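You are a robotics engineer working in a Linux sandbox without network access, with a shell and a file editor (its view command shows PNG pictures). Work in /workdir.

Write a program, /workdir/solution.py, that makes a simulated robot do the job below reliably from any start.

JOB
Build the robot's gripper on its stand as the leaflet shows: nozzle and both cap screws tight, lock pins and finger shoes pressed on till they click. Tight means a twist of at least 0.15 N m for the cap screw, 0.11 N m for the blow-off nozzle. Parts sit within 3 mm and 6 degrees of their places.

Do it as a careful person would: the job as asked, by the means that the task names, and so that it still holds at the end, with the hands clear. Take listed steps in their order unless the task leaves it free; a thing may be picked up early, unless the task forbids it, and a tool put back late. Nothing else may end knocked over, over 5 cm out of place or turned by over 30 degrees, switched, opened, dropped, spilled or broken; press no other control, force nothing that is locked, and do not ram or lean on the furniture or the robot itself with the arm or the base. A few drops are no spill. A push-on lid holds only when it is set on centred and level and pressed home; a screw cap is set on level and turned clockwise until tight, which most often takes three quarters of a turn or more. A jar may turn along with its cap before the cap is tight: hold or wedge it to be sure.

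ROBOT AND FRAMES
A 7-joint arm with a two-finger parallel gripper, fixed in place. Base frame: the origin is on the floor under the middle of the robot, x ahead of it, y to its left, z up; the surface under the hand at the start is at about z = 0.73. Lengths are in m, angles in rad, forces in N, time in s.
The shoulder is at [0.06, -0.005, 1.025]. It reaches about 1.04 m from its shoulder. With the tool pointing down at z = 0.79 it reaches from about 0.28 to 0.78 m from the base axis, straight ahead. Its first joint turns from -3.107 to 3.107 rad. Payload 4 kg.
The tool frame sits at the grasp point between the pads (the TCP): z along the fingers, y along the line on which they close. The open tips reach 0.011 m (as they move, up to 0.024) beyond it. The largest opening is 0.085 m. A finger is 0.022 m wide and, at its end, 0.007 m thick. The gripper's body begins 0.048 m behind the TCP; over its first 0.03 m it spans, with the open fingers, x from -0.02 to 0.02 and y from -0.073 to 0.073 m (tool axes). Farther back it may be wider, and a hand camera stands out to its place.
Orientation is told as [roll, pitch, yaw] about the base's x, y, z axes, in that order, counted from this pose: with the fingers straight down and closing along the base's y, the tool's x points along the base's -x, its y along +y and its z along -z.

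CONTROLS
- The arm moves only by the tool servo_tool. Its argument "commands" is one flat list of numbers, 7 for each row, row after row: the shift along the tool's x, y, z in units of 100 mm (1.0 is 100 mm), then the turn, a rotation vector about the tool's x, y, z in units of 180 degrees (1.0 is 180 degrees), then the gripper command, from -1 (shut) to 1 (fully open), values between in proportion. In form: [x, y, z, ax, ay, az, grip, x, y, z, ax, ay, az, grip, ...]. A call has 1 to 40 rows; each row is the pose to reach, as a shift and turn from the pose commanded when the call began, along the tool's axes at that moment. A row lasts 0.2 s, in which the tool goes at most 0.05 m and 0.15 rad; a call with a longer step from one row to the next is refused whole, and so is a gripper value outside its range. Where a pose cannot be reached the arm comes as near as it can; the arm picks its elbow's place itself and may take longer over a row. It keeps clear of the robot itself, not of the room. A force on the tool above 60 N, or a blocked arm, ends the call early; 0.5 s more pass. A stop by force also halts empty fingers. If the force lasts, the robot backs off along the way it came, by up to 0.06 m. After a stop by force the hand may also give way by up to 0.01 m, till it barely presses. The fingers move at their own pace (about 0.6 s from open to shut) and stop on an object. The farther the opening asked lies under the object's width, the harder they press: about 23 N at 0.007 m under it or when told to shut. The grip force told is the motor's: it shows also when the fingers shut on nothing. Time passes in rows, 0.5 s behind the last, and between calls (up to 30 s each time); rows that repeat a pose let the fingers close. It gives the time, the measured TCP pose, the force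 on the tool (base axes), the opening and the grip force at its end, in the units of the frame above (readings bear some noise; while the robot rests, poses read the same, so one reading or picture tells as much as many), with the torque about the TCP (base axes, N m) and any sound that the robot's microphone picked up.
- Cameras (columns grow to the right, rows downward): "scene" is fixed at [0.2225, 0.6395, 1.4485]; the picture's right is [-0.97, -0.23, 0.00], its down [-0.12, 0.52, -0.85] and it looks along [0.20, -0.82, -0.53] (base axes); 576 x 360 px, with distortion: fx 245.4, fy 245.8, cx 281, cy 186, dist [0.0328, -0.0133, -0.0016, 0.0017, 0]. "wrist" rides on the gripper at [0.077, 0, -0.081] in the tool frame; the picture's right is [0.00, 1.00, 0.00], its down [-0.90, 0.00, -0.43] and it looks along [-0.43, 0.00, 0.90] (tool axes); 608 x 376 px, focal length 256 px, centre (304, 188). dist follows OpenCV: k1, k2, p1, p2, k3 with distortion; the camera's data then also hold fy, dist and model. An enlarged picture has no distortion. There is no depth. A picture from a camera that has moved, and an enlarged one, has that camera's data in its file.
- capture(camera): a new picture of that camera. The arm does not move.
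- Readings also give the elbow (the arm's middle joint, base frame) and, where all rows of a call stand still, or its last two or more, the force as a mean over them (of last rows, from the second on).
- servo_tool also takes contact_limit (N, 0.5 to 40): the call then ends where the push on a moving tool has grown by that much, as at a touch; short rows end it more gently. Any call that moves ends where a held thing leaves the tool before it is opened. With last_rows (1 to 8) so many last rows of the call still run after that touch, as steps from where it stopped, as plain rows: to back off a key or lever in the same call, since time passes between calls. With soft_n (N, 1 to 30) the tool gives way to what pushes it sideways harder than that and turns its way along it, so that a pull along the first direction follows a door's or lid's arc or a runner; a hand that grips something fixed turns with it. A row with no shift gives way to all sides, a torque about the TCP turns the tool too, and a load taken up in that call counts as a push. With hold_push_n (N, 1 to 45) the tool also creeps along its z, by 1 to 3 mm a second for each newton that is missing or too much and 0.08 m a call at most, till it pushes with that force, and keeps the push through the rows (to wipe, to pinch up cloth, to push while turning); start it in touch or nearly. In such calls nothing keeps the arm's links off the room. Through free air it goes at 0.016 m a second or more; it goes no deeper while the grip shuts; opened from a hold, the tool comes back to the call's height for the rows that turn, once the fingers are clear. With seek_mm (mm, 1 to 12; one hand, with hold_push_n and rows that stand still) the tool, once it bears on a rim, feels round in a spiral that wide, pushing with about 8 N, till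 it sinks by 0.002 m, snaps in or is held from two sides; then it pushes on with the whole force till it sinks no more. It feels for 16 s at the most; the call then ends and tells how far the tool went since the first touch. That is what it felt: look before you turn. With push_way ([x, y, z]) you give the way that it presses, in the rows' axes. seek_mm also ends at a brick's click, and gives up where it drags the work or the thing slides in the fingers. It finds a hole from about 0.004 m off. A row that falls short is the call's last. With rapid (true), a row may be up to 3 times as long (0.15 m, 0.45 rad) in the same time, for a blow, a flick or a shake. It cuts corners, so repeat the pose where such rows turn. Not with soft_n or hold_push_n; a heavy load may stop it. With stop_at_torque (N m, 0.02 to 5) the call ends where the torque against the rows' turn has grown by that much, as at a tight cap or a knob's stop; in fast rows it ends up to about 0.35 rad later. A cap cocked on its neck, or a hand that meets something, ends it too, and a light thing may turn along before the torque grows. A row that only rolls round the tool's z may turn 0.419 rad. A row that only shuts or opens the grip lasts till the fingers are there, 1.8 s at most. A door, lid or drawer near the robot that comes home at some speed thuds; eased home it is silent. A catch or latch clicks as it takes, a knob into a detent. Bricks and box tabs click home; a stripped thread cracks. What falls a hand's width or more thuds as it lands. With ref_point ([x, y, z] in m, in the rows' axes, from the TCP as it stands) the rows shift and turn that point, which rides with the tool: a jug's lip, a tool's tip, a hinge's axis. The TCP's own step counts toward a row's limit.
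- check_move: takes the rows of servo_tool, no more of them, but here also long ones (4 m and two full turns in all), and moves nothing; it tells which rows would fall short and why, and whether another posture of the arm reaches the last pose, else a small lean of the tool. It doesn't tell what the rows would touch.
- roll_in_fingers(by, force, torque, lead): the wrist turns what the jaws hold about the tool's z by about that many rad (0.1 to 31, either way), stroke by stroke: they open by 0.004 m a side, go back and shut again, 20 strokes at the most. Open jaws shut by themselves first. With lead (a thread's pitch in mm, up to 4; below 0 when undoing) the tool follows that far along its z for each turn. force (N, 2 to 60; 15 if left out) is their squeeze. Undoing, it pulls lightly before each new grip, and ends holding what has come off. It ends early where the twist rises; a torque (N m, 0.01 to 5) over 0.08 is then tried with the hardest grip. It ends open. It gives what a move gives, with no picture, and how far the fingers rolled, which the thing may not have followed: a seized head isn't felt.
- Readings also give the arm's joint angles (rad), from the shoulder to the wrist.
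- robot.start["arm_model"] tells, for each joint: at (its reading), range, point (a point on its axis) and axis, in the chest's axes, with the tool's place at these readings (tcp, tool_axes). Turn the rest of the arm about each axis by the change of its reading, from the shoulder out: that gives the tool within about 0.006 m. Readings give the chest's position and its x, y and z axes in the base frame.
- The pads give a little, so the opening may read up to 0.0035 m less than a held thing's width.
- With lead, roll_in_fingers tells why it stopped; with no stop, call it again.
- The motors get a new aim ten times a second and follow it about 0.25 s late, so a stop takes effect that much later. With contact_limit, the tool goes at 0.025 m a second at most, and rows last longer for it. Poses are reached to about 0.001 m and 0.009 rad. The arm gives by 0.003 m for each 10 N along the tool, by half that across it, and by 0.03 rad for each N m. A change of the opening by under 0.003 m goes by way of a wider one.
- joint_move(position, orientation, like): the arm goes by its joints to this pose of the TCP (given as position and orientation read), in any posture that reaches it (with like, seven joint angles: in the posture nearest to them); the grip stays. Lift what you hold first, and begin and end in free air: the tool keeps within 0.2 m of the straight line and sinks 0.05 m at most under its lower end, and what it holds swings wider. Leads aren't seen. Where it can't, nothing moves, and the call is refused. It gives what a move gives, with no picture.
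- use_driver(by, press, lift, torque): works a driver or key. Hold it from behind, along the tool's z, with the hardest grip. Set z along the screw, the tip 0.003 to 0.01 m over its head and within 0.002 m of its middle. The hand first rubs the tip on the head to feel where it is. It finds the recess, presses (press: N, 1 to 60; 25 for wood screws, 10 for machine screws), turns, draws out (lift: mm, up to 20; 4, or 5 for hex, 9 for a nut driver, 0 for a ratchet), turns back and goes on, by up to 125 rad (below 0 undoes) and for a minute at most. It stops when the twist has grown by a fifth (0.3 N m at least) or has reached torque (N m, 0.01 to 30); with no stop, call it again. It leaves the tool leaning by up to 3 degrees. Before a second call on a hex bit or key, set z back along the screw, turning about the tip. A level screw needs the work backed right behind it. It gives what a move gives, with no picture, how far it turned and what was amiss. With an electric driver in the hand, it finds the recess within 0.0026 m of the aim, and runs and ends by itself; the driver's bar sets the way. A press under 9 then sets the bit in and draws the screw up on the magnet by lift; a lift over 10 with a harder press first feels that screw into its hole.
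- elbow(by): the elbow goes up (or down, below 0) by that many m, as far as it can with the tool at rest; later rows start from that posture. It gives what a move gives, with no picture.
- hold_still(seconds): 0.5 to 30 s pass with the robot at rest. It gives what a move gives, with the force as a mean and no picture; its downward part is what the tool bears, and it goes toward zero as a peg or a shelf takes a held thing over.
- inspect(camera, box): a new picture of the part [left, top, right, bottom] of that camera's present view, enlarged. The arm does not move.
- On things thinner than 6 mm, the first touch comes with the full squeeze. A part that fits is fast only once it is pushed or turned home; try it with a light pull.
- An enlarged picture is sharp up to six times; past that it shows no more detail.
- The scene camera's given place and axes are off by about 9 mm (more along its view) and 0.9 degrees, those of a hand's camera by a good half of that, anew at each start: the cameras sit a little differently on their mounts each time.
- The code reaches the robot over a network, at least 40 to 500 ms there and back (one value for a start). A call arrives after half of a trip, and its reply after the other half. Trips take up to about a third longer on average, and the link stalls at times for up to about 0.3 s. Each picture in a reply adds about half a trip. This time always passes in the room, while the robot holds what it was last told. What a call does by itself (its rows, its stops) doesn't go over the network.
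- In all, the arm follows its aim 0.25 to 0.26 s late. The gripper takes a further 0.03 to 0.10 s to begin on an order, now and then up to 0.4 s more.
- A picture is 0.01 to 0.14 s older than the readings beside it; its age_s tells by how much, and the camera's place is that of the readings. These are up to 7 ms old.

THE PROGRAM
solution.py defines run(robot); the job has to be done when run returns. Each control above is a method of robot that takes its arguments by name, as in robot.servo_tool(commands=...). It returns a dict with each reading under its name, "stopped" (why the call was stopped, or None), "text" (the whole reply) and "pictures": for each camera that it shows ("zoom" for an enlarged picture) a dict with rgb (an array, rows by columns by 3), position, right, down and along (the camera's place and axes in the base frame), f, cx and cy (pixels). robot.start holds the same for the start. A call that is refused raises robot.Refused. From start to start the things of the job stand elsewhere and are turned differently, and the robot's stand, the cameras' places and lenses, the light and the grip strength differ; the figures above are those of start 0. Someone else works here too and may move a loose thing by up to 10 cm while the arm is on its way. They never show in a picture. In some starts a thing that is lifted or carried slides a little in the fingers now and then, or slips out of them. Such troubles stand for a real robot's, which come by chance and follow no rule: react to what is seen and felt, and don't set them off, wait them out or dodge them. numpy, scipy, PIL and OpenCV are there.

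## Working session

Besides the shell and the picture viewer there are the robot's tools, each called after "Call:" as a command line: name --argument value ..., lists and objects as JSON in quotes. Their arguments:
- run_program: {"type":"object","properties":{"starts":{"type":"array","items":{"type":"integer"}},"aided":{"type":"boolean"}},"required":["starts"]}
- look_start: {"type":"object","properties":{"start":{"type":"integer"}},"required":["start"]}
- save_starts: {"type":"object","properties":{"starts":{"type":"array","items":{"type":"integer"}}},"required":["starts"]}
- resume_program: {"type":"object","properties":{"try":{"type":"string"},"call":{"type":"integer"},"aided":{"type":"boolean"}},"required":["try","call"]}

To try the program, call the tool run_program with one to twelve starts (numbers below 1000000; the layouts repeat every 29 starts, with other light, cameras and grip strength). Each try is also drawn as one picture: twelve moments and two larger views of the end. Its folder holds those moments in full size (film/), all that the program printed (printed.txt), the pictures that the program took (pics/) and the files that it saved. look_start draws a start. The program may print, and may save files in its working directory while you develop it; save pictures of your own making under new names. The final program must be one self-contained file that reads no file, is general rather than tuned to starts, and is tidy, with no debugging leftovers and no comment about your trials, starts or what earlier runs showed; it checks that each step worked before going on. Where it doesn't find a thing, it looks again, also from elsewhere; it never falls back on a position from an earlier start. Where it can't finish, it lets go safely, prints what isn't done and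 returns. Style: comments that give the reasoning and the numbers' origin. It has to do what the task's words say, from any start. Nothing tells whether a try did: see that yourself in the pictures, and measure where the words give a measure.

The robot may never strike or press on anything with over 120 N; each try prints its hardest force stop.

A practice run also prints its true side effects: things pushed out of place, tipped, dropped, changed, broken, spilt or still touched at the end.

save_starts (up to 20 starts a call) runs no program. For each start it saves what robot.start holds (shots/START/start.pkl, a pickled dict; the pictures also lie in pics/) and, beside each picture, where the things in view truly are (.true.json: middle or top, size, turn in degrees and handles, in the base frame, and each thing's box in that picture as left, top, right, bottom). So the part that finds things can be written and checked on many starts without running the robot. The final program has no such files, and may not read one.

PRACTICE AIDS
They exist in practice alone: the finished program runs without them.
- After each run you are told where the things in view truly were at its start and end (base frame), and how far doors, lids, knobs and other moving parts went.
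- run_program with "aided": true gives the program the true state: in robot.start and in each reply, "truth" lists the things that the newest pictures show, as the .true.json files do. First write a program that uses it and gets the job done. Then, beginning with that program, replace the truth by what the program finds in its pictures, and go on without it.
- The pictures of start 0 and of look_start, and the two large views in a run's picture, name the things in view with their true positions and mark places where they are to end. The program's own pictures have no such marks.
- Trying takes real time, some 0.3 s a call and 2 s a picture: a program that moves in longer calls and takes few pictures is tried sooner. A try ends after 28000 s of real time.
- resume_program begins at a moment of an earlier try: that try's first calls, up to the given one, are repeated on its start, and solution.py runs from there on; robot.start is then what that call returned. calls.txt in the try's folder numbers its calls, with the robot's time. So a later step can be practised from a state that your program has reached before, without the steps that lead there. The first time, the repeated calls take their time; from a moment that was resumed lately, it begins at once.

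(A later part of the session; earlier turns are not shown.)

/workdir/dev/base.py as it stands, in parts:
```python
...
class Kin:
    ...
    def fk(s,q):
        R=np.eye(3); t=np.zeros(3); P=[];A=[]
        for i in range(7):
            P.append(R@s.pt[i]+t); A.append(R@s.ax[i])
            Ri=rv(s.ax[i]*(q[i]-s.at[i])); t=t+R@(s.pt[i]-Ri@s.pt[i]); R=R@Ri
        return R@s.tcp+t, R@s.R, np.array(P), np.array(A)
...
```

View /workdir/pics/a.png

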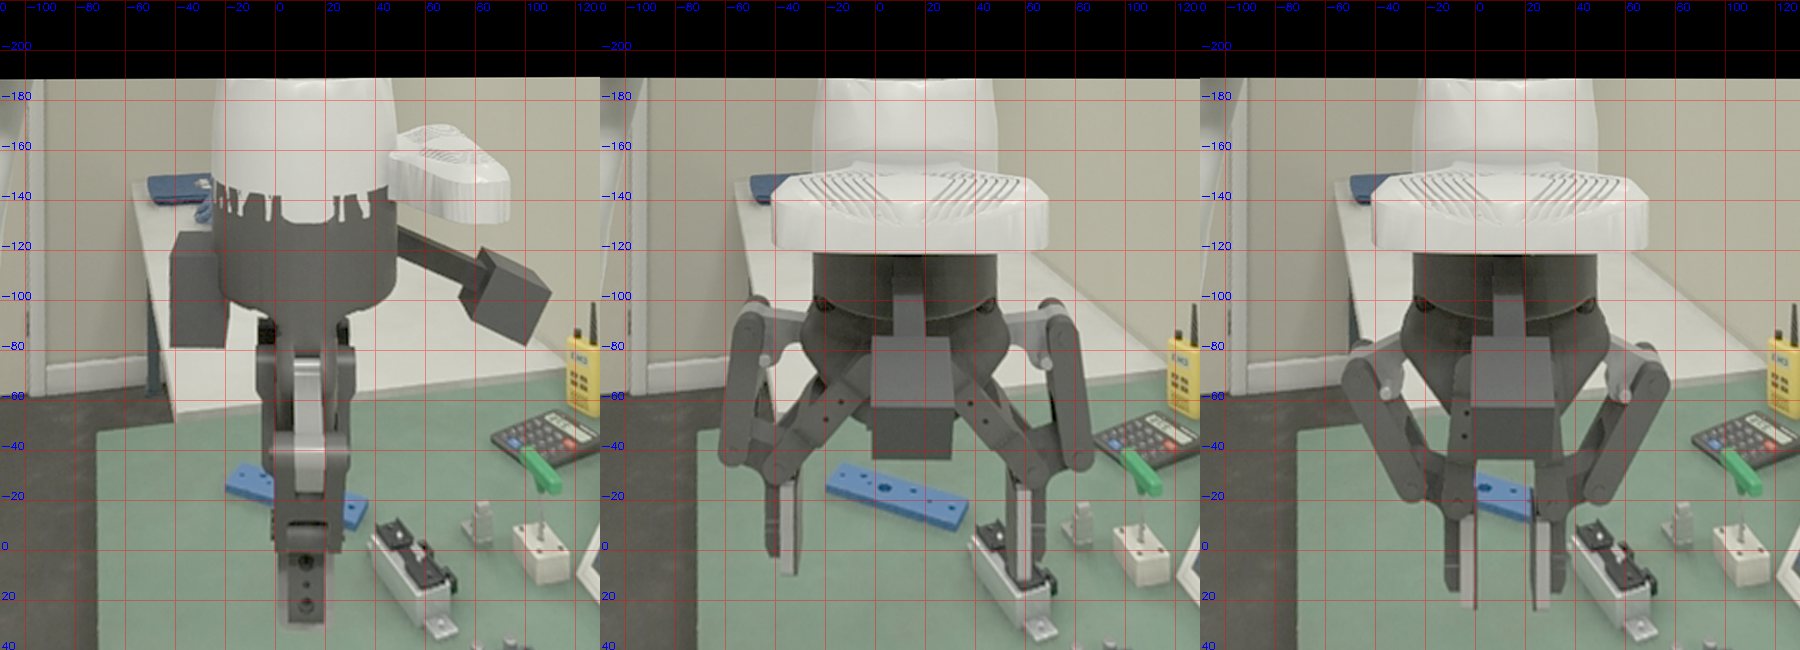

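```bash
mkdir -p /workdir/src; cd /workdir; cat > src/a_geometry.py <<'E'
# ---------------------------------------------------------------- geometry
# All lengths are in mm and all poses are 4 x 4 matrices; only Arm and View speak in metres.

PI = np.pi
UP = np.array([0.0, 0.0, 1.0])


def unit(v):
    return v / np.maximum(np.linalg.norm(v, axis=-1, keepdims=True), 1e-9)


def shift(x=0.0, y=0.0, z=0.0):
    T = np.eye(4)
    T[:3, 3] = x, y, z
    return T


def turn(x=0.0, y=0.0, z=0.0):
    """The pose turned by the rotation vector (x, y, z)."""
    T = np.eye(4)
    T[:3, :3] = cv2.Rodrigues(np.array([x, y, z], float))[0]
    return T


def frame(x, z, origin):
    """The pose with this z axis and with its x axis as near to x as can be."""
    T = shift(*origin)
    T[:3, 2] = unit(np.asarray(z, float))
    T[:3, 1] = unit(np.cross(T[:3, 2], x))
    T[:3, 0] = np.cross(T[:3, 1], T[:3, 2])
    return T


def inv(T):
    U = np.eye(4)
    U[:3, :3] = T[:3, :3].T
    U[:3, 3] = -U[:3, :3] @ T[:3, 3]
    return U


def carry(T, points):
    return np.asarray(points, float) @ T[:3, :3].T + T[:3, 3]


def rotation_vector(T):
    return Rotation.from_matrix(T[:3, :3]).as_rotvec()


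def angle_between(a, b):
    return float(np.arccos(np.clip(unit(a) @ unit(b), -1, 1)))


def gap(A, B):
    """Distance and angle from one pose to another."""
    D = inv(A) @ B
    return np.linalg.norm(D[:3, 3]), np.arccos(np.clip((np.trace(D[:3, :3]) - 1) / 2, -1, 1))


def heading(T):
    return np.arctan2(T[1, 0], T[0, 0])


E
cat > src/b_arm.py <<'E'
# ---------------------------------------------------------------- the arm

SHOULDER = np.array([60.0, 0.0, 1025.0])
UPPER_ARM, FOREARM, WRIST_TO_TCP = 421.0, 314.0, 310.0      # between the axes of arm_model
FINGERS_DOWN = np.diag([-1.0, 1.0, -1.0])                   # the tool at orientation [0, 0, 0]
WIDEST = 85.0


class Trouble(Exception):
    """A step did not work; the text says what was seen or felt."""


def joints_for(T):
    """Joint angles for a tool pose with the elbow straight up, or None if there are none.

    The limits are narrower than the joints' own, so that the arm is never stretched,
    never has a straight wrist and has room left for corrections.
    """
    w = T[:3, 3] - WRIST_TO_TCP * T[:3, 2] - SHOULDER
    out = np.hypot(w[0], w[1])
    c = (w @ w - UPPER_ARM ** 2 - FOREARM ** 2) / (2 * UPPER_ARM * FOREARM)
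    if out < 220 or not np.cos(2.35) < c < np.cos(0.3):
        return None
    q1, q4 = np.arctan2(w[1], w[0]), np.arccos(c)
    q2 = np.arctan2(out, w[2]) - np.arctan2(FOREARM * np.sin(q4), UPPER_ARM + FOREARM * c)
    M = (turn(y=-q2 - q4) @ turn(z=-q1) @ T)[:3, :3] * (-1, -1, 1)
    q5, q6 = -np.arctan2(M[1, 2], M[0, 2]), np.arccos(np.clip(M[2, 2], -1, 1))
    q7 = -np.arctan2(M[2, 1], -M[2, 0])
    if not 0.25 < q6 < 1.9 or abs(q5) > 2.0 or abs(q7) > 2.75:
        return None
    return np.array([q1, q2, 0.0, q4, q5, q6, q7])


def pose_for(q):
    T = shift(*SHOULDER) @ turn(z=q[0]) @ turn(y=q[1]) @ shift(z=UPPER_ARM) @ turn(y=q[3])
    T = T @ shift(z=FOREARM) @ turn(z=-q[4]) @ turn(y=q[5]) @ turn(z=PI - q[6])
    return T @ shift(z=WRIST_TO_TCP)


def straight(A, B, step=45.0):
    """Poses on the straight line from A (left out) to B, each within a row's limits."""
    D = inv(A) @ B
    v = rotation_vector(D)
    n = max(1, int(np.ceil(max(np.linalg.norm(D[:3, 3]) / step, np.linalg.norm(v) / 0.14))))
    return [A @ shift(*D[:3, 3] * k / n) @ turn(*v * k / n) for k in range(1, n + 1)]


def swing(A, B):
    """Poses from A (left out) to B with all joints turning evenly, so none meets a limit."""
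    a, b = joints_for(A), joints_for(B)
    if a is None or b is None:
        return straight(A, B)
    distance, angle = gap(A, B)
    n = max(1, int(distance / 45), int(angle / 0.14))
    while True:
        poses = [pose_for(a + (b - a) * k / n) for k in range(1, n + 1)]
        steps = np.array([gap(P, Q) for P, Q in zip([A] + poses, poses)])
        excess = (steps / (48.0, 0.145)).max()
        if excess <= 1:
            return poses
        n = max(n + 1, int(n * excess))


class Arm:
    """The robot's controls in mm and poses. `pose` is measured, `aim` is commanded."""

    def __init__(self, robot):
        self.robot = robot
        self.read(robot.start)
        self.aim = self.pose
        self.opening = WIDEST

    def read(self, reply):
        self.pose = shift(*np.array(reply["position"]) * 1000)
        self.pose[:3, :3] = Rotation.from_euler("xyz", reply["orientation"]).as_matrix() @ FINGERS_DOWN
        self.joints = np.array(reply["joint angles"])
        self.width = reply["gripper_width"] * 1000
        self.force = np.array(reply["contact_force"])
        self.stopped = reply["stopped"]
        self.text = reply["text"]

    def control(self, name, **arguments):
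        """Runs a control that moves the tool in a way of its own."""
        self.read(getattr(self.robot, name)(**arguments))
        self.aim = self.pose

    def follow(self, poses, opening=None, **options):
        """Goes through the poses; tells whether it came to the last one without a stop."""
        self.opening = self.opening if opening is None else float(np.clip(opening, 0, WIDEST))
        grip = 2 * self.opening / WIDEST - 1
        for first in range(0, len(poses), 40):
            chunk, back = poses[first:first + 40], inv(self.aim)
            rows = [[*(back @ T)[:3, 3] / 100, *rotation_vector(back @ T) / PI, grip] for T in chunk]
            self.read(self.robot.servo_tool(commands=[float(x) for x in np.ravel(rows)], **options))
            distance, angle = gap(self.pose, chunk[-1])
            if self.stopped or distance > 4 or angle > 0.04:
                self.aim = self.pose
                return False
            self.aim = chunk[-1]
        return True

    def move(self, T, opening=None, step=45.0, rest=0, **options):
        return self.follow(straight(self.aim, T, step) + [T] * rest, opening, **options)

    def unfold(self, T):
        """Goes to T by the joints, into the posture that joints_for describes."""
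        angles = Rotation.from_matrix(T[:3, :3] @ FINGERS_DOWN).as_euler("xyz")
        self.control("joint_move", position=(T[:3, 3] / 1000).tolist(), orientation=angles.tolist(),
                     like=joints_for(T).tolist())
        self.aim = T


E
cat > dev/record.py <<'E'


# ---- development only: log every call for offline replay
class Recorder:
    def __init__(s, robot):
        import pickle
        s.p = pickle; s.r = robot; s.start = robot.start; s.Refused = robot.Refused; s.f = open('log.pkl', 'wb'); s.n = 0
        s.note('start', {}, robot.start)
    def note(s, name, kw, r):
        q = dict(r); q['pictures'] = {c: {k: v for k, v in p.items() if k != 'rgb'} for c, p in r.get('pictures', {}).items()}
        s.p.dump((name, kw, q), s.f); s.f.flush(); s.last = r
    def __getattr__(s, name):
        def call(**kw):
            s.n += 1
            try: r = getattr(s.r, name)(**kw)
            except s.Refused as e:
                s.note(name, kw, {'refused': str(e)}); raise
            s.note(name, kw, r); return r
        return call
E
cat > dev/t_survey.py <<'E'
CAMERA = frame([0, 1, 0], [-0.4303, 0, 0.9027], [77, 0, -81])
def look_pose(P, dist, up, lean=np.zeros(3), v=150):
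    rad = unit(np.r_[P[:2] - SHOULDER[:2], 0])
    for tilt in np.arange(0, 1.2, 0.05):
        al = unit(-UP + np.tan(tilt) * rad + lean)
        C = frame(np.cross(al, up), al, P - al * dist) @ turn(x=np.arctan((v - 188) / 256))
        T = C @ inv(CAMERA)
        if joints_for(T) is not None: return T
def run(robot):
    robot = Recorder(robot); a = Arm(robot); T = robot.start['truth']
    nz = [t for t in T if 'nozzle' in t['name']][0]
    S = shift(nz['centre'][0] * 1000, nz['centre'][1] * 1000, 730) @ turn(z=np.radians(nz['yaw'])) @ shift(173.8, -37.2)
    L = open('motion.txt', 'w')
    def go(T):
        if T is None: print('no view'); return
        ok = a.follow(swing(a.aim, T))
        L.write(f"{robot.last['time']} {ok} {np.round(a.joints,2)} {np.round(a.joints-joints_for(T),2)} {np.round(gap(a.pose,T),3)}\n")
        if not ok: print('short', a.text[-300:]); a.unfold(T)
        elif abs(a.joints[2]) > 0.4:
            a.control('elbow', by=0.1); L.write(f"  elbow {robot.last['time']} {np.round(a.joints,2)} {np.round(gap(a.pose,T),3)} {a.stopped}\n")
    def look(P, dist, size, up, lean=np.zeros(3)):
        go(look_pose(P, dist, up, lean)); w = size / dist * 128; h = w * 376 / 608
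        robot.inspect(camera='wrist', box=[int(304 - w), int(150 - h), int(304 + w), int(150 + h)])
    for i, az in enumerate((-0.9, -0.3)):
        rad = np.array([np.cos(az), np.sin(az), 0]); T = look_pose(np.array([60, 0, 730]) + 600 * rad, 560, rad, 0.25 * rad, v=130)
        a.unfold(T) if i == 0 else go(T)
        robot.capture(camera='wrist')
    X, Y = S[:3, 0], S[:3, 1]; F = carry(S, [0, 0, 40]); M = carry(S, [15, 0, 20])
    look(M, 340, 270, Y)
    look(M, 250, 250, Y + X * 3, 0.45 * X)
    look(M, 340, 270, Y, 0.6 * Y)
    look(M, 250, 250, Y - X * 3, -0.45 * X)
    look(M, 460, 270, Y - X * 3)
    look(M, 300, 270, Y, -0.35 * Y)
    for j, y in enumerate((-240, -70, 100, 260)):
        for x in (-360, -160, 40, 240, 440)[::1 if j % 2 == 0 else -1]:
            look(carry(S, [x, y, 0]), 460, 440, Y)
    L.close()
E
cat > dev/build.py <<'E'
"""usage: build.py [extra files]; no extras -> final program"""
import sys,glob
ex=sys.argv[1:]
out=''.join(open(f).read() for f in sorted(glob.glob('/workdir/src/*.py')))
if ex: out+=open('/workdir/dev/record.py').read()+''.join(open(f).read() for f in ex)
open('/workdir/solution.py','w').write(out.rstrip()+'\n')
E
cat > src/0_head.py <<'E'
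"""Builds the gripper on its stand as the leaflet shows."""
import itertools

import cv2
import numpy as np
from scipy.spatial.transform import Rotation

E
python3 dev/build.py dev/t_survey.py; python3 - <<'E'
import sys; sys.path.insert(0,'/workdir'); sys.path.insert(0,'/workdir/dev')
from solution import *
import base
K=base.Kin(base.AM); rng=np.random.default_rng(0)
for i in range(5):
    q=np.array([rng.uniform(-1,1),rng.uniform(.2,1),0,rng.uniform(.5,1.5),rng.uniform(-1,1),rng.uniform(.5,1.5),rng.uniform(-2,2)])
    p,R,_,_=K.fk(q); T=pose_for(q); print(np.round(T[:3,3]-p*1000),np.abs(T[:3,:3]-R).max().round(4),np.abs(joints_for(T)-q).max().round(6))
E
```

```text
[ 0. -0. -0.] 0.0001 0.0
[ 0. -1.  0.] 0.0 0.0
[ 0. -1. -0.] 0.0 0.0
[-0. -1. -0.] 0.0001 0.0
[ 0. -1.  1.] 0.0 0.0
```

Call:
run_program --starts '[9,13,21,20]' --aided true

```text
start 9: the program ran to its end; ended at 87 s after 62 calls; force stops 0; side effects: none; picture: runs/015_start9/film.png
truly, at the start (base frame, m): adapter plate middle [0.448, -0.072, 0.737], turned 127.0 degrees; gripper body middle [0.756, -0.069, 0.756], turned 74.0 degrees; steel dowel middle [0.674, 0.269, 0.743], turned 84.0 degrees; jaw sensor middle [0.5, -0.109, 0.765], turned -66.0 degrees; gripper finger middle [0.386, -0.323, 0.758], turned 69.0 degrees; steel dowel middle [0.468, -0.094, 0.757], turned 82.0 degrees; jaw sensor middle [0.536, -0.065, 0.751], turned 6.0 degrees; gripper finger middle [0.626, -0.461, 0.758], turned 163.0 degrees; cap screw middle [0.644, 0.027, 0.743], turned 37.0 degrees; lock pin middle [0.71, 0.163, 0.738], turned -90.0 degrees; finger shoe middle [0.564, 0.073, 0.767], turned -60.0 degrees; cap screw middle [0.606, 0.003, 0.743], turned -120.0 degrees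; lock pin middle [0.644, 0.255, 0.747], turned -87.0 degrees; finger shoe middle [0.619, 0.085, 0.767], turned 171.0 degrees; blow-off nozzle middle [0.653, 0.069, 0.788], turned -90.0 degrees
truly, at the end (base frame, m): adapter plate middle [0.448, -0.072, 0.737], turned 127.0 degrees; gripper body middle [0.756, -0.069, 0.756], turned 74.0 degrees; steel dowel middle [0.674, 0.269, 0.743], turned 84.0 degrees; jaw sensor middle [0.5, -0.109, 0.765], turned -66.0 degrees; gripper finger middle [0.386, -0.323, 0.758], turned 69.0 degrees; steel dowel middle [0.468, -0.094, 0.757], turned 82.0 degrees; jaw sensor middle [0.536, -0.065, 0.751], turned 6.0 degrees; gripper finger middle [0.626, -0.461, 0.758], turned 163.0 degrees; cap screw middle [0.644, 0.027, 0.743], turned 37.0 degrees; lock pin middle [0.71, 0.163, 0.738], turned -90.0 degrees; finger shoe middle [0.564, 0.073, 0.767], turned -60.0 degrees; cap screw middle [0.606, 0.003, 0.743], turned -120.0 degrees; lock pin middle [0.644, 0.255, 0.747], turned -87.0 degrees; finger shoe middle [0.619, 0.085, 0.767], turned 171.0 degrees; blow-off nozzle middle [0.653, 0.069, 0.788], turned -90.0 degrees; tablet computer middle [0.9, 0.345, 0.734], turned -84.0 degrees
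short 01]
gripper_width: 0.0854
grip_force: 0.2
joint angles: [-0.501, -0.061, -0.169, 1.634, -0.028, 1.1, 0.035]
elbow: [0.0342, 0.0062, 1.4439]
joints allow a turn about the tool's z of: [3.142, -2.967]
chest position: [0.0, 0.0001, 1.0247]
chest axes: [[1.0, 0.0, 0.0], [0.0, 1.0, 0.0], [0.0, 0.0, 1.0]]
no view
no view
short per_width: 0.0854
grip_force: 0.0
joint angles: [-0.941, 0.827, 0.283, 0.511, -0.483, 1.628, 1.045]
elbow: [0.2402, -0.2505, 1.3077]
joints allow a turn about the tool's z of: [4.189, -2.094]
chest position: [0.0, 0.0001, 1.0247]
chest axes: [[1.0, 0.0001, 0.0], [-0.0001, 1.0, 0.0], [0.0, 0.0, 1.0]]

start 13: the program ran to its end; ended at 80 s after 63 calls; force stops 0; side effects: none; picture: runs/015_start13/film.png
truly, at the start (base frame, m): adapter plate middle [0.124, -0.696, 0.737], turned 157.0 degrees; gripper body middle [0.363, -0.298, 0.756], turned -125.0 degrees; steel dowel middle [0.707, -0.338, 0.743], turned 111.0 degrees; jaw sensor middle [0.386, -0.475, 0.761], turned 28.0 degrees; gripper finger middle [0.321, -0.456, 0.758], turned -33.0 degrees; steel dowel middle [0.727, -0.123, 0.743], turned 127.0 degrees; jaw sensor middle [0.619, -0.105, 0.751], turned -20.0 degrees; gripper finger middle [0.283, -0.497, 0.758], turned 0.0 degrees; cap screw middle [0.645, -0.081, 0.743], turned 95.0 degrees; lock pin middle [0.503, -0.244, 0.756], turned -159.0 degrees; finger shoe middle [0.65, -0.198, 0.767], turned -167.0 degrees; cap screw middle [0.516, -0.466, 0.743], turned 65.0 degrees; lock pin middle [0.742, -0.282, 0.747], turned 154.0 degrees; finger shoe middle [0.579, -0.231, 0.767], turned -108.0 degrees; blow-off nozzle middle [0.617, -0.307, 0.788], turned -135.0 degrees; t-handle hex key middle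 [0.398, -0.66, 0.796], turned -135.0 degrees
truly, at the end (base frame, m): adapter plate middle [0.124, -0.696, 0.737], turned 157.0 degrees; gripper body middle [0.363, -0.298, 0.756], turned -125.0 degrees; steel dowel middle [0.707, -0.338, 0.743], turned 111.0 degrees; jaw sensor middle [0.386, -0.475, 0.761], turned 28.0 degrees; gripper finger middle [0.321, -0.456, 0.758], turned -33.0 degrees; steel dowel middle [0.727, -0.123, 0.743], turned 127.0 degrees; jaw sensor middle [0.619, -0.105, 0.751], turned -20.0 degrees; gripper finger middle [0.283, -0.497, 0.758], turned 0.0 degrees; cap screw middle [0.645, -0.081, 0.743], turned 95.0 degrees; lock pin middle [0.503, -0.244, 0.756], turned -159.0 degrees; finger shoe middle [0.65, -0.198, 0.767], turned -167.0 degrees; cap screw middle [0.516, -0.466, 0.743], turned 65.0 degrees; lock pin middle [0.742, -0.282, 0.747], turned 154.0 degrees; finger shoe middle [0.579, -0.231, 0.767], turned -108.0 degrees; blow-off nozzle middle [0.617, -0.307, 0.788], turned -135.0 degrees; tablet computer middle [0.987, -0.286, 0.734], turned -129.0 degrees
short .02]
gripper_width: 0.0853
grip_force: 0.2
joint angles: [-0.939, 0.36, -0.161, 1.637, 0.068, 0.85, -0.021]
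elbow: [0.1425, -0.1209, 1.419]
joints allow a turn about the tool's z of: [4.014, -3.84]
chest position: [0.0, -0.0001, 1.0248]
chest axes: [[1.0, 0.0, 0.0], [0.0, 1.0, 0.0], [0.0, 0.0, 1.0]]
no view
no view
short ]
gripper_width: 0.0853
grip_force: 0.1
joint angles: [-1.489, 0.677, 0.443, 0.817, -0.527, 1.536, 1.012]
elbow: [0.0765, -0.2651, 1.3529]
joints allow a turn about the tool's z of: [4.189, -2.269]
chest position: [0.0, -0.0001, 1.0248]
chest axes: [[1.0, 0.0, 0.0], [0.0, 1.0, 0.0], [0.0, 0.0, 1.0]]
short 02]
gripper_width: 0.0853
grip_force: 0.2
joint angles: [-0.152, 0.51, -0.284, 1.115, 0.375, 1.354, -0.92]
elbow: [0.2613, -0.036, 1.3901]
joints allow a turn about the tool's z of: [2.269, -4.363]
chest position: [0.0, -0.0001, 1.0248]
chest axes: [[1.0, 0.0, 0.0], [0.0, 1.0, 0.0], [0.0, 0.0, 1.0]]
short ipper_width: 0.0853
grip_force: 0.0
joint angles: [-0.829, 0.862, 0.04, 0.485, -0.049, 1.4, 0.061]
elbow: [0.2715, -0.2405, 1.2988]
joints allow a turn about the tool's z of: [3.142, -3.142]
chest position: [0.0, -0.0001, 1.0248]
chest axes: [[1.0, 0.0001, 0.0], [-0.0001, 1.0, 0.0], [0.0, 0.0, 1.0]]
short 01]
gripper_width: 0.0853
grip_force: 0.0
joint angles: [-0.531, 0.81, 0.086, 0.63, 0.003, 1.265, -0.216]
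elbow: [0.3194, -0.1582, 1.3176]
joints allow a turn about the tool's z of: [2.967, -3.491]
chest position: [0.0, -0.0001, 1.0248]
chest axes: [[1.0, 0.0, 0.0], [0.0, 1.0, 0.0], [0.0, 0.0, 1.0]]

start 21: the program ran to its end; ended at 84 s after 61 calls; force stops 0; side effects: none; picture: runs/015_start21/film.png
truly, at the start (base frame, m): adapter plate middle [0.39, -0.21, 0.737], turned -144.0 degrees; gripper body middle [0.637, -0.408, 0.756], turned -80.0 degrees; steel dowel middle [0.497, 0.114, 0.743], turned -51.0 degrees; jaw sensor middle [0.51, -0.014, 0.751], turned -2.0 degrees; gripper finger middle [0.786, -0.19, 0.758], turned 66.0 degrees; steel dowel middle [0.626, -0.056, 0.753], turned 91.0 degrees; jaw sensor middle [0.507, 0.084, 0.751], turned 80.0 degrees; gripper finger middle [0.903, -0.452, 0.758], turned -172.0 degrees; cap screw middle [0.711, -0.191, 0.743], turned 64.0 degrees; lock pin middle [0.691, 0.309, 0.747], turned -173.0 degrees; finger shoe middle [0.606, 0.207, 0.767], turned 99.0 degrees; cap screw middle [0.632, -0.183, 0.753], turned -122.0 degrees; lock pin middle [0.588, 0.025, 0.747], turned -13.0 degrees; finger shoe middle [0.604, 0.104, 0.767], turned 134.0 degrees; blow-off nozzle middle [0.653, 0.069, 0.788], turned -90.0 degrees; t-handle hex key middle [0.748, -0.335, 0.796], turned -90.0 degrees
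truly, at the end (base frame, m): adapter plate middle [0.39, -0.21, 0.737], turned -144.0 degrees; gripper body middle [0.637, -0.408, 0.756], turned -80.0 degrees; steel dowel middle [0.497, 0.114, 0.743], turned -51.0 degrees; jaw sensor middle [0.51, -0.014, 0.751], turned -2.0 degrees; gripper finger middle [0.786, -0.19, 0.758], turned 66.0 degrees; steel dowel middle [0.626, -0.056, 0.753], turned 91.0 degrees; jaw sensor middle [0.507, 0.084, 0.751], turned 80.0 degrees; gripper finger middle [0.903, -0.452, 0.758], turned -172.0 degrees; cap screw middle [0.711, -0.191, 0.743], turned 64.0 degrees; lock pin middle [0.691, 0.309, 0.747], turned -173.0 degrees; finger shoe middle [0.606, 0.207, 0.767], turned 99.0 degrees; cap screw middle [0.632, -0.183, 0.753], turned -122.0 degrees; lock pin middle [0.588, 0.025, 0.747], turned -13.0 degrees; finger shoe middle [0.604, 0.104, 0.767], turned 134.0 degrees; blow-off nozzle middle [0.653, 0.069, 0.788], turned -90.0 degrees; tablet computer middle [0.9, 0.345, 0.734], turned -84.0 degrees
no view
no view
short 01]
gripper_width: 0.0853
grip_force: 0.0
joint angles: [0.405, 0.841, 0.15, 0.562, -0.012, 1.316, -0.339]
elbow: [0.3508, 0.1199, 1.3055]
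joints allow a turn about the tool's z of: [2.793, -3.491]
chest position: [0.0001, -0.0, 1.0248]
chest axes: [[1.0, 0.0, 0.0], [0.0, 1.0, 0.0], [0.0, 0.0, 1.0]]

start 20: the program crashed; ended at 51 s after 25 calls; force stops 0; side effects: none; picture: runs/015_start20/film.png
truly, at the start (base frame, m): adapter plate middle [0.339, -0.299, 0.737], turned 47.0 degrees; gripper body middle [0.13, -0.722, 0.756], turned 144.0 degrees; steel dowel middle [0.507, -0.411, 0.753], turned -63.0 degrees; jaw sensor middle [0.467, -0.397, 0.761], turned 179.0 degrees; gripper finger middle [0.22, -0.673, 0.758], turned 149.0 degrees; steel dowel middle [0.328, -0.309, 0.742], turned 138.0 degrees; jaw sensor middle [0.331, -0.247, 0.751], turned 37.0 degrees; gripper finger middle [0.438, -0.588, 0.758], turned 94.0 degrees; cap screw middle [0.579, -0.135, 0.743], turned -164.0 degrees; lock pin middle [0.489, -0.242, 0.747], turned 34.0 degrees; finger shoe middle [0.534, -0.277, 0.767], turned 135.0 degrees; cap screw middle [0.452, -0.297, 0.743], turned 152.0 degrees; lock pin middle [0.738, -0.374, 0.747], turned 82.0 degrees; finger shoe middle [0.615, -0.26, 0.767], turned 110.0 degrees; blow-off nozzle middle [0.581, -0.342, 0.788], turned -135.0 degrees; t-handle hex key middle [0.363, -0.695, 0.796], turned -135.0 degrees
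truly, at the end (base frame, m): adapter plate middle [0.339, -0.299, 0.737], turned 47.0 degrees; gripper body middle [0.13, -0.722, 0.756], turned 144.0 degrees; steel dowel middle [0.507, -0.411, 0.753], turned -63.0 degrees; jaw sensor middle [0.467, -0.397, 0.761], turned 179.0 degrees; gripper finger middle [0.22, -0.673, 0.758], turned 149.0 degrees; steel dowel middle [0.328, -0.309, 0.742], turned 138.0 degrees; jaw sensor middle [0.331, -0.247, 0.751], turned 37.0 degrees; gripper finger middle [0.438, -0.588, 0.758], turned 94.0 degrees; cap screw middle [0.579, -0.135, 0.743], turned -164.0 degrees; lock pin middle [0.489, -0.242, 0.747], turned 34.0 degrees; finger shoe middle [0.534, -0.277, 0.767], turned 135.0 degrees; cap screw middle [0.452, -0.297, 0.743], turned 152.0 degrees; lock pin middle [0.738, -0.374, 0.747], turned 82.0 degrees; finger shoe middle [0.615, -0.26, 0.767], turned 110.0 degrees; blow-off nozzle middle [0.581, -0.342, 0.788], turned -135.0 degrees
no view
short ]
gripper_width: 0.0853
grip_force: 0.1
joint angles: [-1.211, 0.651, -0.157, 0.796, -0.208, 1.693, 1.529]
elbow: [0.1429, -0.241, 1.3604]
joints allow a turn about the tool's z of: [4.887, -1.745]
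chest position: [-0.0002, 0.0, 1.0248]
chest axes: [[1.0, 0.0, 0.0], [0.0, 1.0, 0.0], [0.0, 0.0, 1.0]]
short ]
out of reach, approached as far as the arm can: row 18 (row 18: the arm would meet the robot's body; short by 0.006 m and 0.035 rad)
joints allow a turn about the tool's z of: [0.873, 0.0]
chest position: [-0.0003, 0.0, 1.0248]
chest axes: [[1.0, 0.0, 0.0001], [0.0, 1.0, 0.0], [-0.0001, 0.0, 1.0]]
Traceback (most recent call last):
  File "solution.py", line 237, in run
    look(carry(S, [x, y, 0]), 460, 440, Y)
    ~~~~^^^^^^^^^^^^^^^^^^^^^^^^^^^^^^^^^^
  File "solution.py", line 222, in look
    go(look_pose(P, dist, up, lean)); w = size / dist * 128; h = w * 376 / 608
    ~~^^^^^^^^^^^^^^^^^^^^^^^^^^^^^^
  File "solution.py", line 218, in go
    if not ok: print('short', a.text[-300:]); a.unfold(T)
                                              ~~~~~~~~^^^
  File "solution.py", line 177, in unfold
    self.control("joint_move", position=(T[:3, 3] / 1000).tolist(), orientation=angles.tolist(),
    ~~~~~~~~~~~~^^^^^^^^^^^^^^^^^^^^^^^^^^^^^^^^^^^^^^^^^^^^^^^^^^^^^^^^^^^^^^^^^^^^^^^^^^^^^^^^
  File "solution.py", line 153, in control
    self.read(getattr(self.robot, name)(**arguments))
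              ~~~~~~~~~~~~~~~~~~~~~~~~~^^^^^^^^^^^^^
  File "solution.py", line 196, in call
    try: r = getattr(s.r, name)(**kw)
             ~~~~~~~~~~~~~~~~~~^^^^^^
Refused: it found no way there; nothing moved
```

```bash
cd /workdir; cat runs/015_start13/motion.txt; echo; cat runs/015_start20/motion.txt; cat > dev/logs.py <<'E'
import pickle,glob,numpy as np
from PIL import Image
def load(run,pics=False):
    out=[]; f=open(f'/workdir/runs/{run}/log.pkl','rb')
    while True:
        try: out.append(pickle.load(f))
        except Exception: break
    if pics:
        for i,(n,kw,r) in enumerate(out):
            for c,p in r.get('pictures',{}).items(): p['rgb']=np.array(Image.open(f'/workdir/runs/{run}/pics/{i:03d}_{c}.png').convert('RGB'))
    return out
E
python3 - <<'E'
import sys; sys.path.insert(0,'/workdir/dev')
from logs import *
L=load('015_start13',True); print(L[3][2]['text']); print([ (i,n) for i,(n,k,r) in enumerate(L)][:12])
E
```

```text
9.1 True [-0.68 -0.05 -0.35  1.63 -0.03  1.09  0.03] [-0.38  0.   -0.35 -0.   -0.03 -0.01  0.03] [1.623 0.007]
11.9 False [-0.94  0.36 -0.16  1.64  0.07  0.85 -0.02] [-0.13 -0.   -0.16 -0.01  0.08  0.01 -0.05] [5.195 0.006]
16.5 True [ 0.01  0.99  0.6   1.24  0.21  1.2  -1.68] [ 0.29  0.05  0.6   0.02 -0.47 -0.14  0.31] [1.422 0.004]
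  elbow 17.9 [-0.13  0.94  0.3   1.23  0.46  1.25 -1.84] [1.569 0.003] None
23.5 True [-1.71  1.17 -0.96  1.14  0.16  1.25  1.48] [-0.38  0.21 -0.96 -0.02  0.82 -0.14 -0.51] [2.039 0.003]
  elbow 25.7 [-1.46  0.99 -0.28  1.15 -0.45  1.3   1.86] [2.269e+00 1.000e-03] None
27.6 True [-1.13  0.6  -0.17  0.87 -0.2   1.63  1.44] [-0.08  0.01 -0.17  0.01  0.1  -0.02 -0.05] [1.395 0.003]
30.2 True [-0.73  0.79  0.19  0.97 -0.14  1.44  0.09] [ 0.08  0.01  0.19 -0.01 -0.14  0.01  0.07] [1.974 0.006]
33.6 True [ 0.42  0.24  0.16  1.48  0.23  1.28 -1.1 ] [ 0.12 -0.    0.16  0.   -0.04 -0.01  0.04] [0.614 0.002]
35.3 True [ 0.23 -0.15  0.26  1.9   0.26  1.18 -0.82] [ 0.31 -0.02  0.26  0.01  0.05  0.01 -0.06] [0.682 0.007]
38.2 True [-0.06 -0.29  1.3   1.81  0.13  1.17  0.56] [ 1.61 -0.29  1.3   0.04  0.37 -0.03 -0.39] [3.396 0.005]
  elbow 39.8 [-0.42 -0.11  1.16  1.8  -0.12  1.17  0.83] [3.82  0.006] None
41.7 True [-1.34  0.55  1.09  1.27 -0.78  1.6   1.57] [ 0.6   0.15  1.09  0.02 -0.5   0.22  0.37] [1.684 0.01 ]
  elbow 43.7 [-1.65  0.42  0.48  1.26 -0.49  1.44  1.36] [1.052 0.008] None
45.9 False [-1.49  0.68  0.44  0.82 -0.53  1.54  1.01] [ 0.17  0.03  0.44 -0.02 -0.3   0.07  0.13] [4.668e+00 2.000e-03]
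51.0 True [-1.37  0.3  -0.01  1.41 -0.17  1.19  0.62] [-0.01  0.   -0.01  0.01  0.   -0.01  0.  ] [2.799 0.003]
52.6 True [-0.98  0.13 -0.1   1.62 -0.01  1.1   0.09] [-0.09  0.   -0.1  -0.    0.02  0.   -0.02] [1.667 0.004]
54.3 True [-0.59  0.22 -0.29  1.52  0.22  1.15 -0.53] [-0.23  0.01 -0.29  0.    0.08  0.01 -0.07] [2.854 0.004]
56.0 False [-0.15  0.51 -0.28  1.12  0.38  1.35 -0.92] [-0.15  0.02 -0.28  0.01  0.16  0.02 -0.11] [4.618e+00 4.000e-03]
59.8 True [-0.18  0.81  0.03  0.55  0.15  1.48 -0.59] [ 0.01 -0.    0.03 -0.   -0.03  0.    0.01] [1.078 0.002]
62.2 True [-0.49  0.61  0.    0.92  0.09  1.33 -0.3 ] [-0.01 -0.01  0.    0.02 -0.   -0.02  0.01] [2.488 0.005]
63.9 True [-0.87  0.55 -0.02  1.03 -0.02  1.27  0.08] [-0.01 -0.   -0.02  0.01  0.   -0.01  0.01] [1.651 0.008]
65.5 True [-1.23  0.71 -0.05  0.72 -0.09  1.44  0.41] [-0.02  0.01 -0.05 -0.02  0.03  0.01 -0.01] [1.048 0.005]
67.8 True [-1.5   0.88 -0.07  0.44 -0.15  1.49  0.68] [-0.01  0.01 -0.07 -0.04  0.06  0.02 -0.02] [2.938 0.003]
69.8 True [-1.4   0.87 -0.08  0.63 -0.15  1.1   0.65] [-0.02  0.01 -0.08 -0.01  0.07 -0.   -0.03] [1.373 0.003]
71.4 True [-1.12  0.9  -0.01  0.45 -0.1   1.36  0.34] [-0.   -0.01 -0.01  0.02  0.01 -0.02 -0.  ] [2.505 0.003]
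73.3 False [-0.83  0.86  0.04  0.48 -0.05  1.4   0.06] [ 0.01 -0.02  0.04  0.04 -0.03 -0.02  0.01] [4.45e+00 3.00e-03]
76.3 False [-0.53  0.81  0.09  0.63  0.    1.26 -0.22] [ 0.02  0.    0.09  0.   -0.08 -0.    0.03] [4.152e+00 2.000e-03]
80.2 True [-0.26  0.84  0.08  0.64  0.11  1.16 -0.54] [ 0.02  0.    0.08 -0.01 -0.07  0.01  0.02] [2.478 0.004]

9.8 True [-0.68 -0.05 -0.35  1.62 -0.03  1.1   0.04] [-0.38  0.   -0.35 -0.01 -0.03  0.01  0.04] [3.207 0.007]
13.5 True [-0.93  0.36 -0.    1.64 -0.05  0.84  0.18] [-0.   -0.01 -0.    0.01  0.   -0.    0.  ] [2.209 0.005]
17.3 True [-0.04  0.94  0.61  1.35  0.24  1.09 -1.65] [ 0.31  0.06  0.61  0.02 -0.48 -0.17  0.33] [1.342 0.005]
  elbow 19.1 [-0.18  0.9   0.32  1.34  0.49  1.15 -1.83] [1.098 0.005] None
26.4 True [-1.72  1.2  -0.92  1.    0.15  1.37  1.54] [-0.33  0.17 -0.92 -0.02  0.78 -0.12 -0.45] [0.524 0.006]
  elbow 28.7 [-1.5   1.04 -0.26  1.02 -0.43  1.42  1.88] [1.323 0.007] None
32.1 False [-1.21  0.65 -0.16  0.8  -0.21  1.69  1.53] [-0.07  0.01 -0.16  0.01  0.09 -0.02 -0.03] [4.664 0.006]
37.8 True [-0.75  0.8   0.34  0.97 -0.23  1.45  0.24] [ 0.14  0.01  0.34  0.   -0.23  0.02  0.14] [1.318 0.005]
42.0 True [ 0.47  0.13  0.27  1.62  0.23  1.23 -1.05] [ 0.23 -0.01  0.27  0.01 -0.04 -0.02  0.03] [2.429 0.006]
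44.4 True [ 0.32 -0.25  0.43  1.96  0.3   1.19 -0.75] [ 0.57 -0.04  0.43  0.01  0.14  0.04 -0.17] [0.904 0.005]
  elbow 45.5 [ 0.32 -0.25  0.43  1.95  0.3   1.2  -0.75] [0.647 0.006] None
50.6 False [ 1.64  0.72 -0.12  2.25  0.03  1.14 -2.3 ] [-0.69 -0.26 -0.12 -0.09  0.11  0.    0.4 ] [97.13   0.657]Traceback (most recent call last):
  File "<stdin>", line 3, in <module>
  File "/workdir/dev/logs.py", line 10, in load
    for c,p in r.get('pictures',{}).items(): p['rgb']=np.array(Image.open(f'/workdir/runs/{run}/pics/{i:03d}_{c}.png').convert('RGB'))
                                                               ~~~~~~~~~~^^^^^^^^^^^^^^^^^^^^^^^^^^^^^^^^^^^^^^^^^^^^^
    fp = builtins.open(filename, "rb")
FileNotFoundError: [Errno 2] No such file or directory: '/workdir/runs/015_start13/pics/002_wrist.png'
```

```bash
cd /workdir; ls runs/015_start13/pics | head -12 | tr '\n' ' '; python3 - <<'E'
import re
p='/workdir/src/b_arm.py'; s=open(p).read()
s=s.replace("""    if out < 220 or not np.cos(2.35) < c < np.cos(0.3):
        return None
""","""    outward = w[:2] @ unit(T[:2, 3] - SHOULDER[:2])
    if outward < 240 or not np.cos(2.35) < c < np.cos(0.3):
        return None
""")
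s=s.replace("""    n = max(1, int(distance / 45), int(angle / 0.14))
    while True:
        poses = [pose_for(a + (b - a) * k / n) for k in range(1, n + 1)]
        steps = np.array([gap(P, Q) for P, Q in zip([A] + poses, poses)])
        excess = (steps / (48.0, 0.145)).max()
        if excess <= 1:
            return poses
        n = max(n + 1, int(n * excess))
""","""    n = max(0, int(distance / 48) - 1, int(angle / 0.145) - 1)
    while True:
        share = np.cumsum([0.5] + [1.0] * n + [0.6, 0.25, 0.05])     # an abrupt stop makes the arm sway
        poses = [pose_for(a + (b - a) * s / share[-1]) for s in share]
        steps = np.array([gap(P, Q) for P, Q in zip([A] + poses, poses)])
        excess = (steps / (48.0, 0.145)).max()
        if excess <= 1:
            return poses
        n = max(n + 1, int(n * excess))
""")
open(p,'w').write(s)
p='/workdir/dev/logs.py'; s=open(p).read()
s=s[:s.index("    if pics:")]+"""    if pics:
        F={c:sorted(glob.glob(f'/workdir/runs/{run}/pics/*_{c}.png')) for c in ('scene','wrist','zoom')}
        for i,(n,kw,r) in enumerate(out):
            for c,p in r.get('pictures',{}).items():
                p['file']=F[c].pop(0)
                if pics is True: p['rgb']=np.array(Image.open(p['file']).convert('RGB'))
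    return out
"""
open(p,'w').write(s)
E
cat > dev/t_survey.py <<'E'
CAMERA = frame([0, 1, 0], [-0.4303, 0, 0.9027], [77, 0, -81])
def look_pose(P, dist, up, lean=np.zeros(3), v=150):
    rad = unit(np.r_[P[:2] - SHOULDER[:2], 0]); C = []
    for tilt in np.arange(-0.5, 1.0, 0.05):
        for roll in np.arange(-0.9, 0.91, 0.15):
            for d in (1, 0.85, 0.7):
                C.append((abs(tilt) + 0.5 * abs(roll) + 1.5 * (1 - d), tilt, roll, d))
    for _, tilt, roll, d in sorted(C):
        al = unit(-UP + np.tan(tilt) * rad + lean)
        T = frame(np.cross(al, up), al, P - al * max(dist * d, min(dist, 260))) @ turn(z=roll) @ turn(x=np.arctan((v - 188) / 256)) @ inv(CAMERA)
        q = joints_for(T)
        if q is not None and q[1] > 0.05 and q[3] > 0.45: return T
def run(robot):
    robot = Recorder(robot); a = Arm(robot); T = robot.start['truth']
    nz = [t for t in T if 'nozzle' in t['name']][0]
    S = shift(nz['centre'][0] * 1000, nz['centre'][1] * 1000, 730) @ turn(z=np.radians(nz['yaw'])) @ shift(173.8, -37.2)
    L = open('motion.txt', 'w')
    def go(T):
        if T is None: print('no view'); return
        ok = a.follow(swing(a.aim, T))
        L.write(f"{robot.last['time']} {ok} {np.round(a.joints,2)} {np.round(a.joints-joints_for(T),2)} {np.round(gap(a.pose,T),3)}\n")
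        if not ok: print('short', gap(a.pose, T))
        elif abs(a.joints[2] * np.sin(a.joints[1])) > 0.3:
            a.control('elbow', by=0.1); a.move(T); L.write(f"  elbow {robot.last['time']} {np.round(a.joints,2)} {np.round(gap(a.pose,T),3)} {a.stopped}\n")
    def look(P, dist, size, up, lean=np.zeros(3)):
        go(look_pose(P, dist, up, lean)); dist = np.linalg.norm((a.pose @ CAMERA)[:3, 3] - P); w = min(size / dist * 128, 160); h = w * 376 / 608
        robot.inspect(camera='wrist', box=[int(304 - w), int(150 - h), int(304 + w), int(150 + h)])
    for i, az in enumerate((-0.3,)):
        rad = np.array([np.cos(az), np.sin(az), 0]); T = look_pose(np.array([60, 0, 730]) + 620 * rad, 520, rad, v=130)
        a.unfold(T) if i == 0 else go(T)
        a.move(T, rest=1); robot.capture(camera='wrist')
    X, Y = S[:3, 0], S[:3, 1]; F = carry(S, [0, 0, 40]); M = carry(S, [15, 0, 20])
    look(M, 340, 270, Y, 0.6 * Y)
    look(M, 260, 250, Y + X * 2, 0.35 * X)
    look(M, 420, 270, Y + X * 2)
    look(M, 300, 270, Y)
    look(M, 260, 250, Y - X * 2, -0.35 * X)
    look(M, 280, 270, Y, -0.35 * Y)
    for j, y in enumerate((-230, -70, 90, 250)):
        for x in (-360, -160, 40, 240, 440)[::1 if j % 2 == 0 else -1]:
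            look(carry(S, [x, y, 0]), 440, 440, Y)
    L.close()
E
python3 dev/build.py dev/t_survey.py; python3 - <<'E'
import sys; sys.path.insert(0,'/workdir')
from solution import *
for S in (shift(616,-5,730)@turn(z=-PI/2),shift(716,-55,730)@turn(z=-PI/2),shift(432,-439,730)@turn(z=-3*PI/4)):
    X,Y=S[:3,0],S[:3,1]; M=carry(S,[15,0,20])
    V=[(M, 340, Y, 0.6 * Y),(M, 260, Y + X * 2, 0.35 * X),(M, 420, Y + X * 2),(M, 300, Y),(M, 260, Y - X * 2, -0.35 * X),(M, 280, Y, -0.35 * Y)]
    V+=[(carry(S,[x,y,0]),440,Y) for y in (-230,-70,90,250) for x in (-360,-160,40,240,440)]
    o=[]
    for v in V:
        T=look_pose(*v)
        if T is None: o.append('NONE'); continue
        d=v[0]-(T@CAMERA)[:3,3]; o.append(f"{np.degrees(angle_between(d,-UP)):.0f}/{np.linalg.norm(d):.0f}")
    print(' '.join(o))
E
```

```text
000_scene.json 000_scene.png 000_wrist.json 000_wrist.png 003_wrist.json 003_wrist.png 005_wrist.json 005_wrist.png 009_zoom.json 009_zoom.png 013_zoom.json 013_zoom.png 13/340 19/260 0/420 0/300 19/260 19/280 0/440 9/440 14/440 3/440 0/440 0/440 0/440 0/440 0/440 0/440 0/440 0/440 0/440 0/440 6/440 11/440 6/440 6/440 9/440 14/440
27/340 19/260 0/420 0/300 19/260 17/280 0/440 3/440 3/440 0/440 0/440 0/440 0/440 0/440 0/440 6/440 6/440 0/440 0/440 6/440 14/440 17/440 11/440 11/440 17/440 26/440
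22/340 19/260 0/420 0/300 19/260 19/280 0/440 11/440 11/440 0/440 0/440 0/440 0/440 0/440 0/440 0/440 0/440 0/440 0/440 0/440 9/440 11/440 6/440 6/440 11/440 17/440
```

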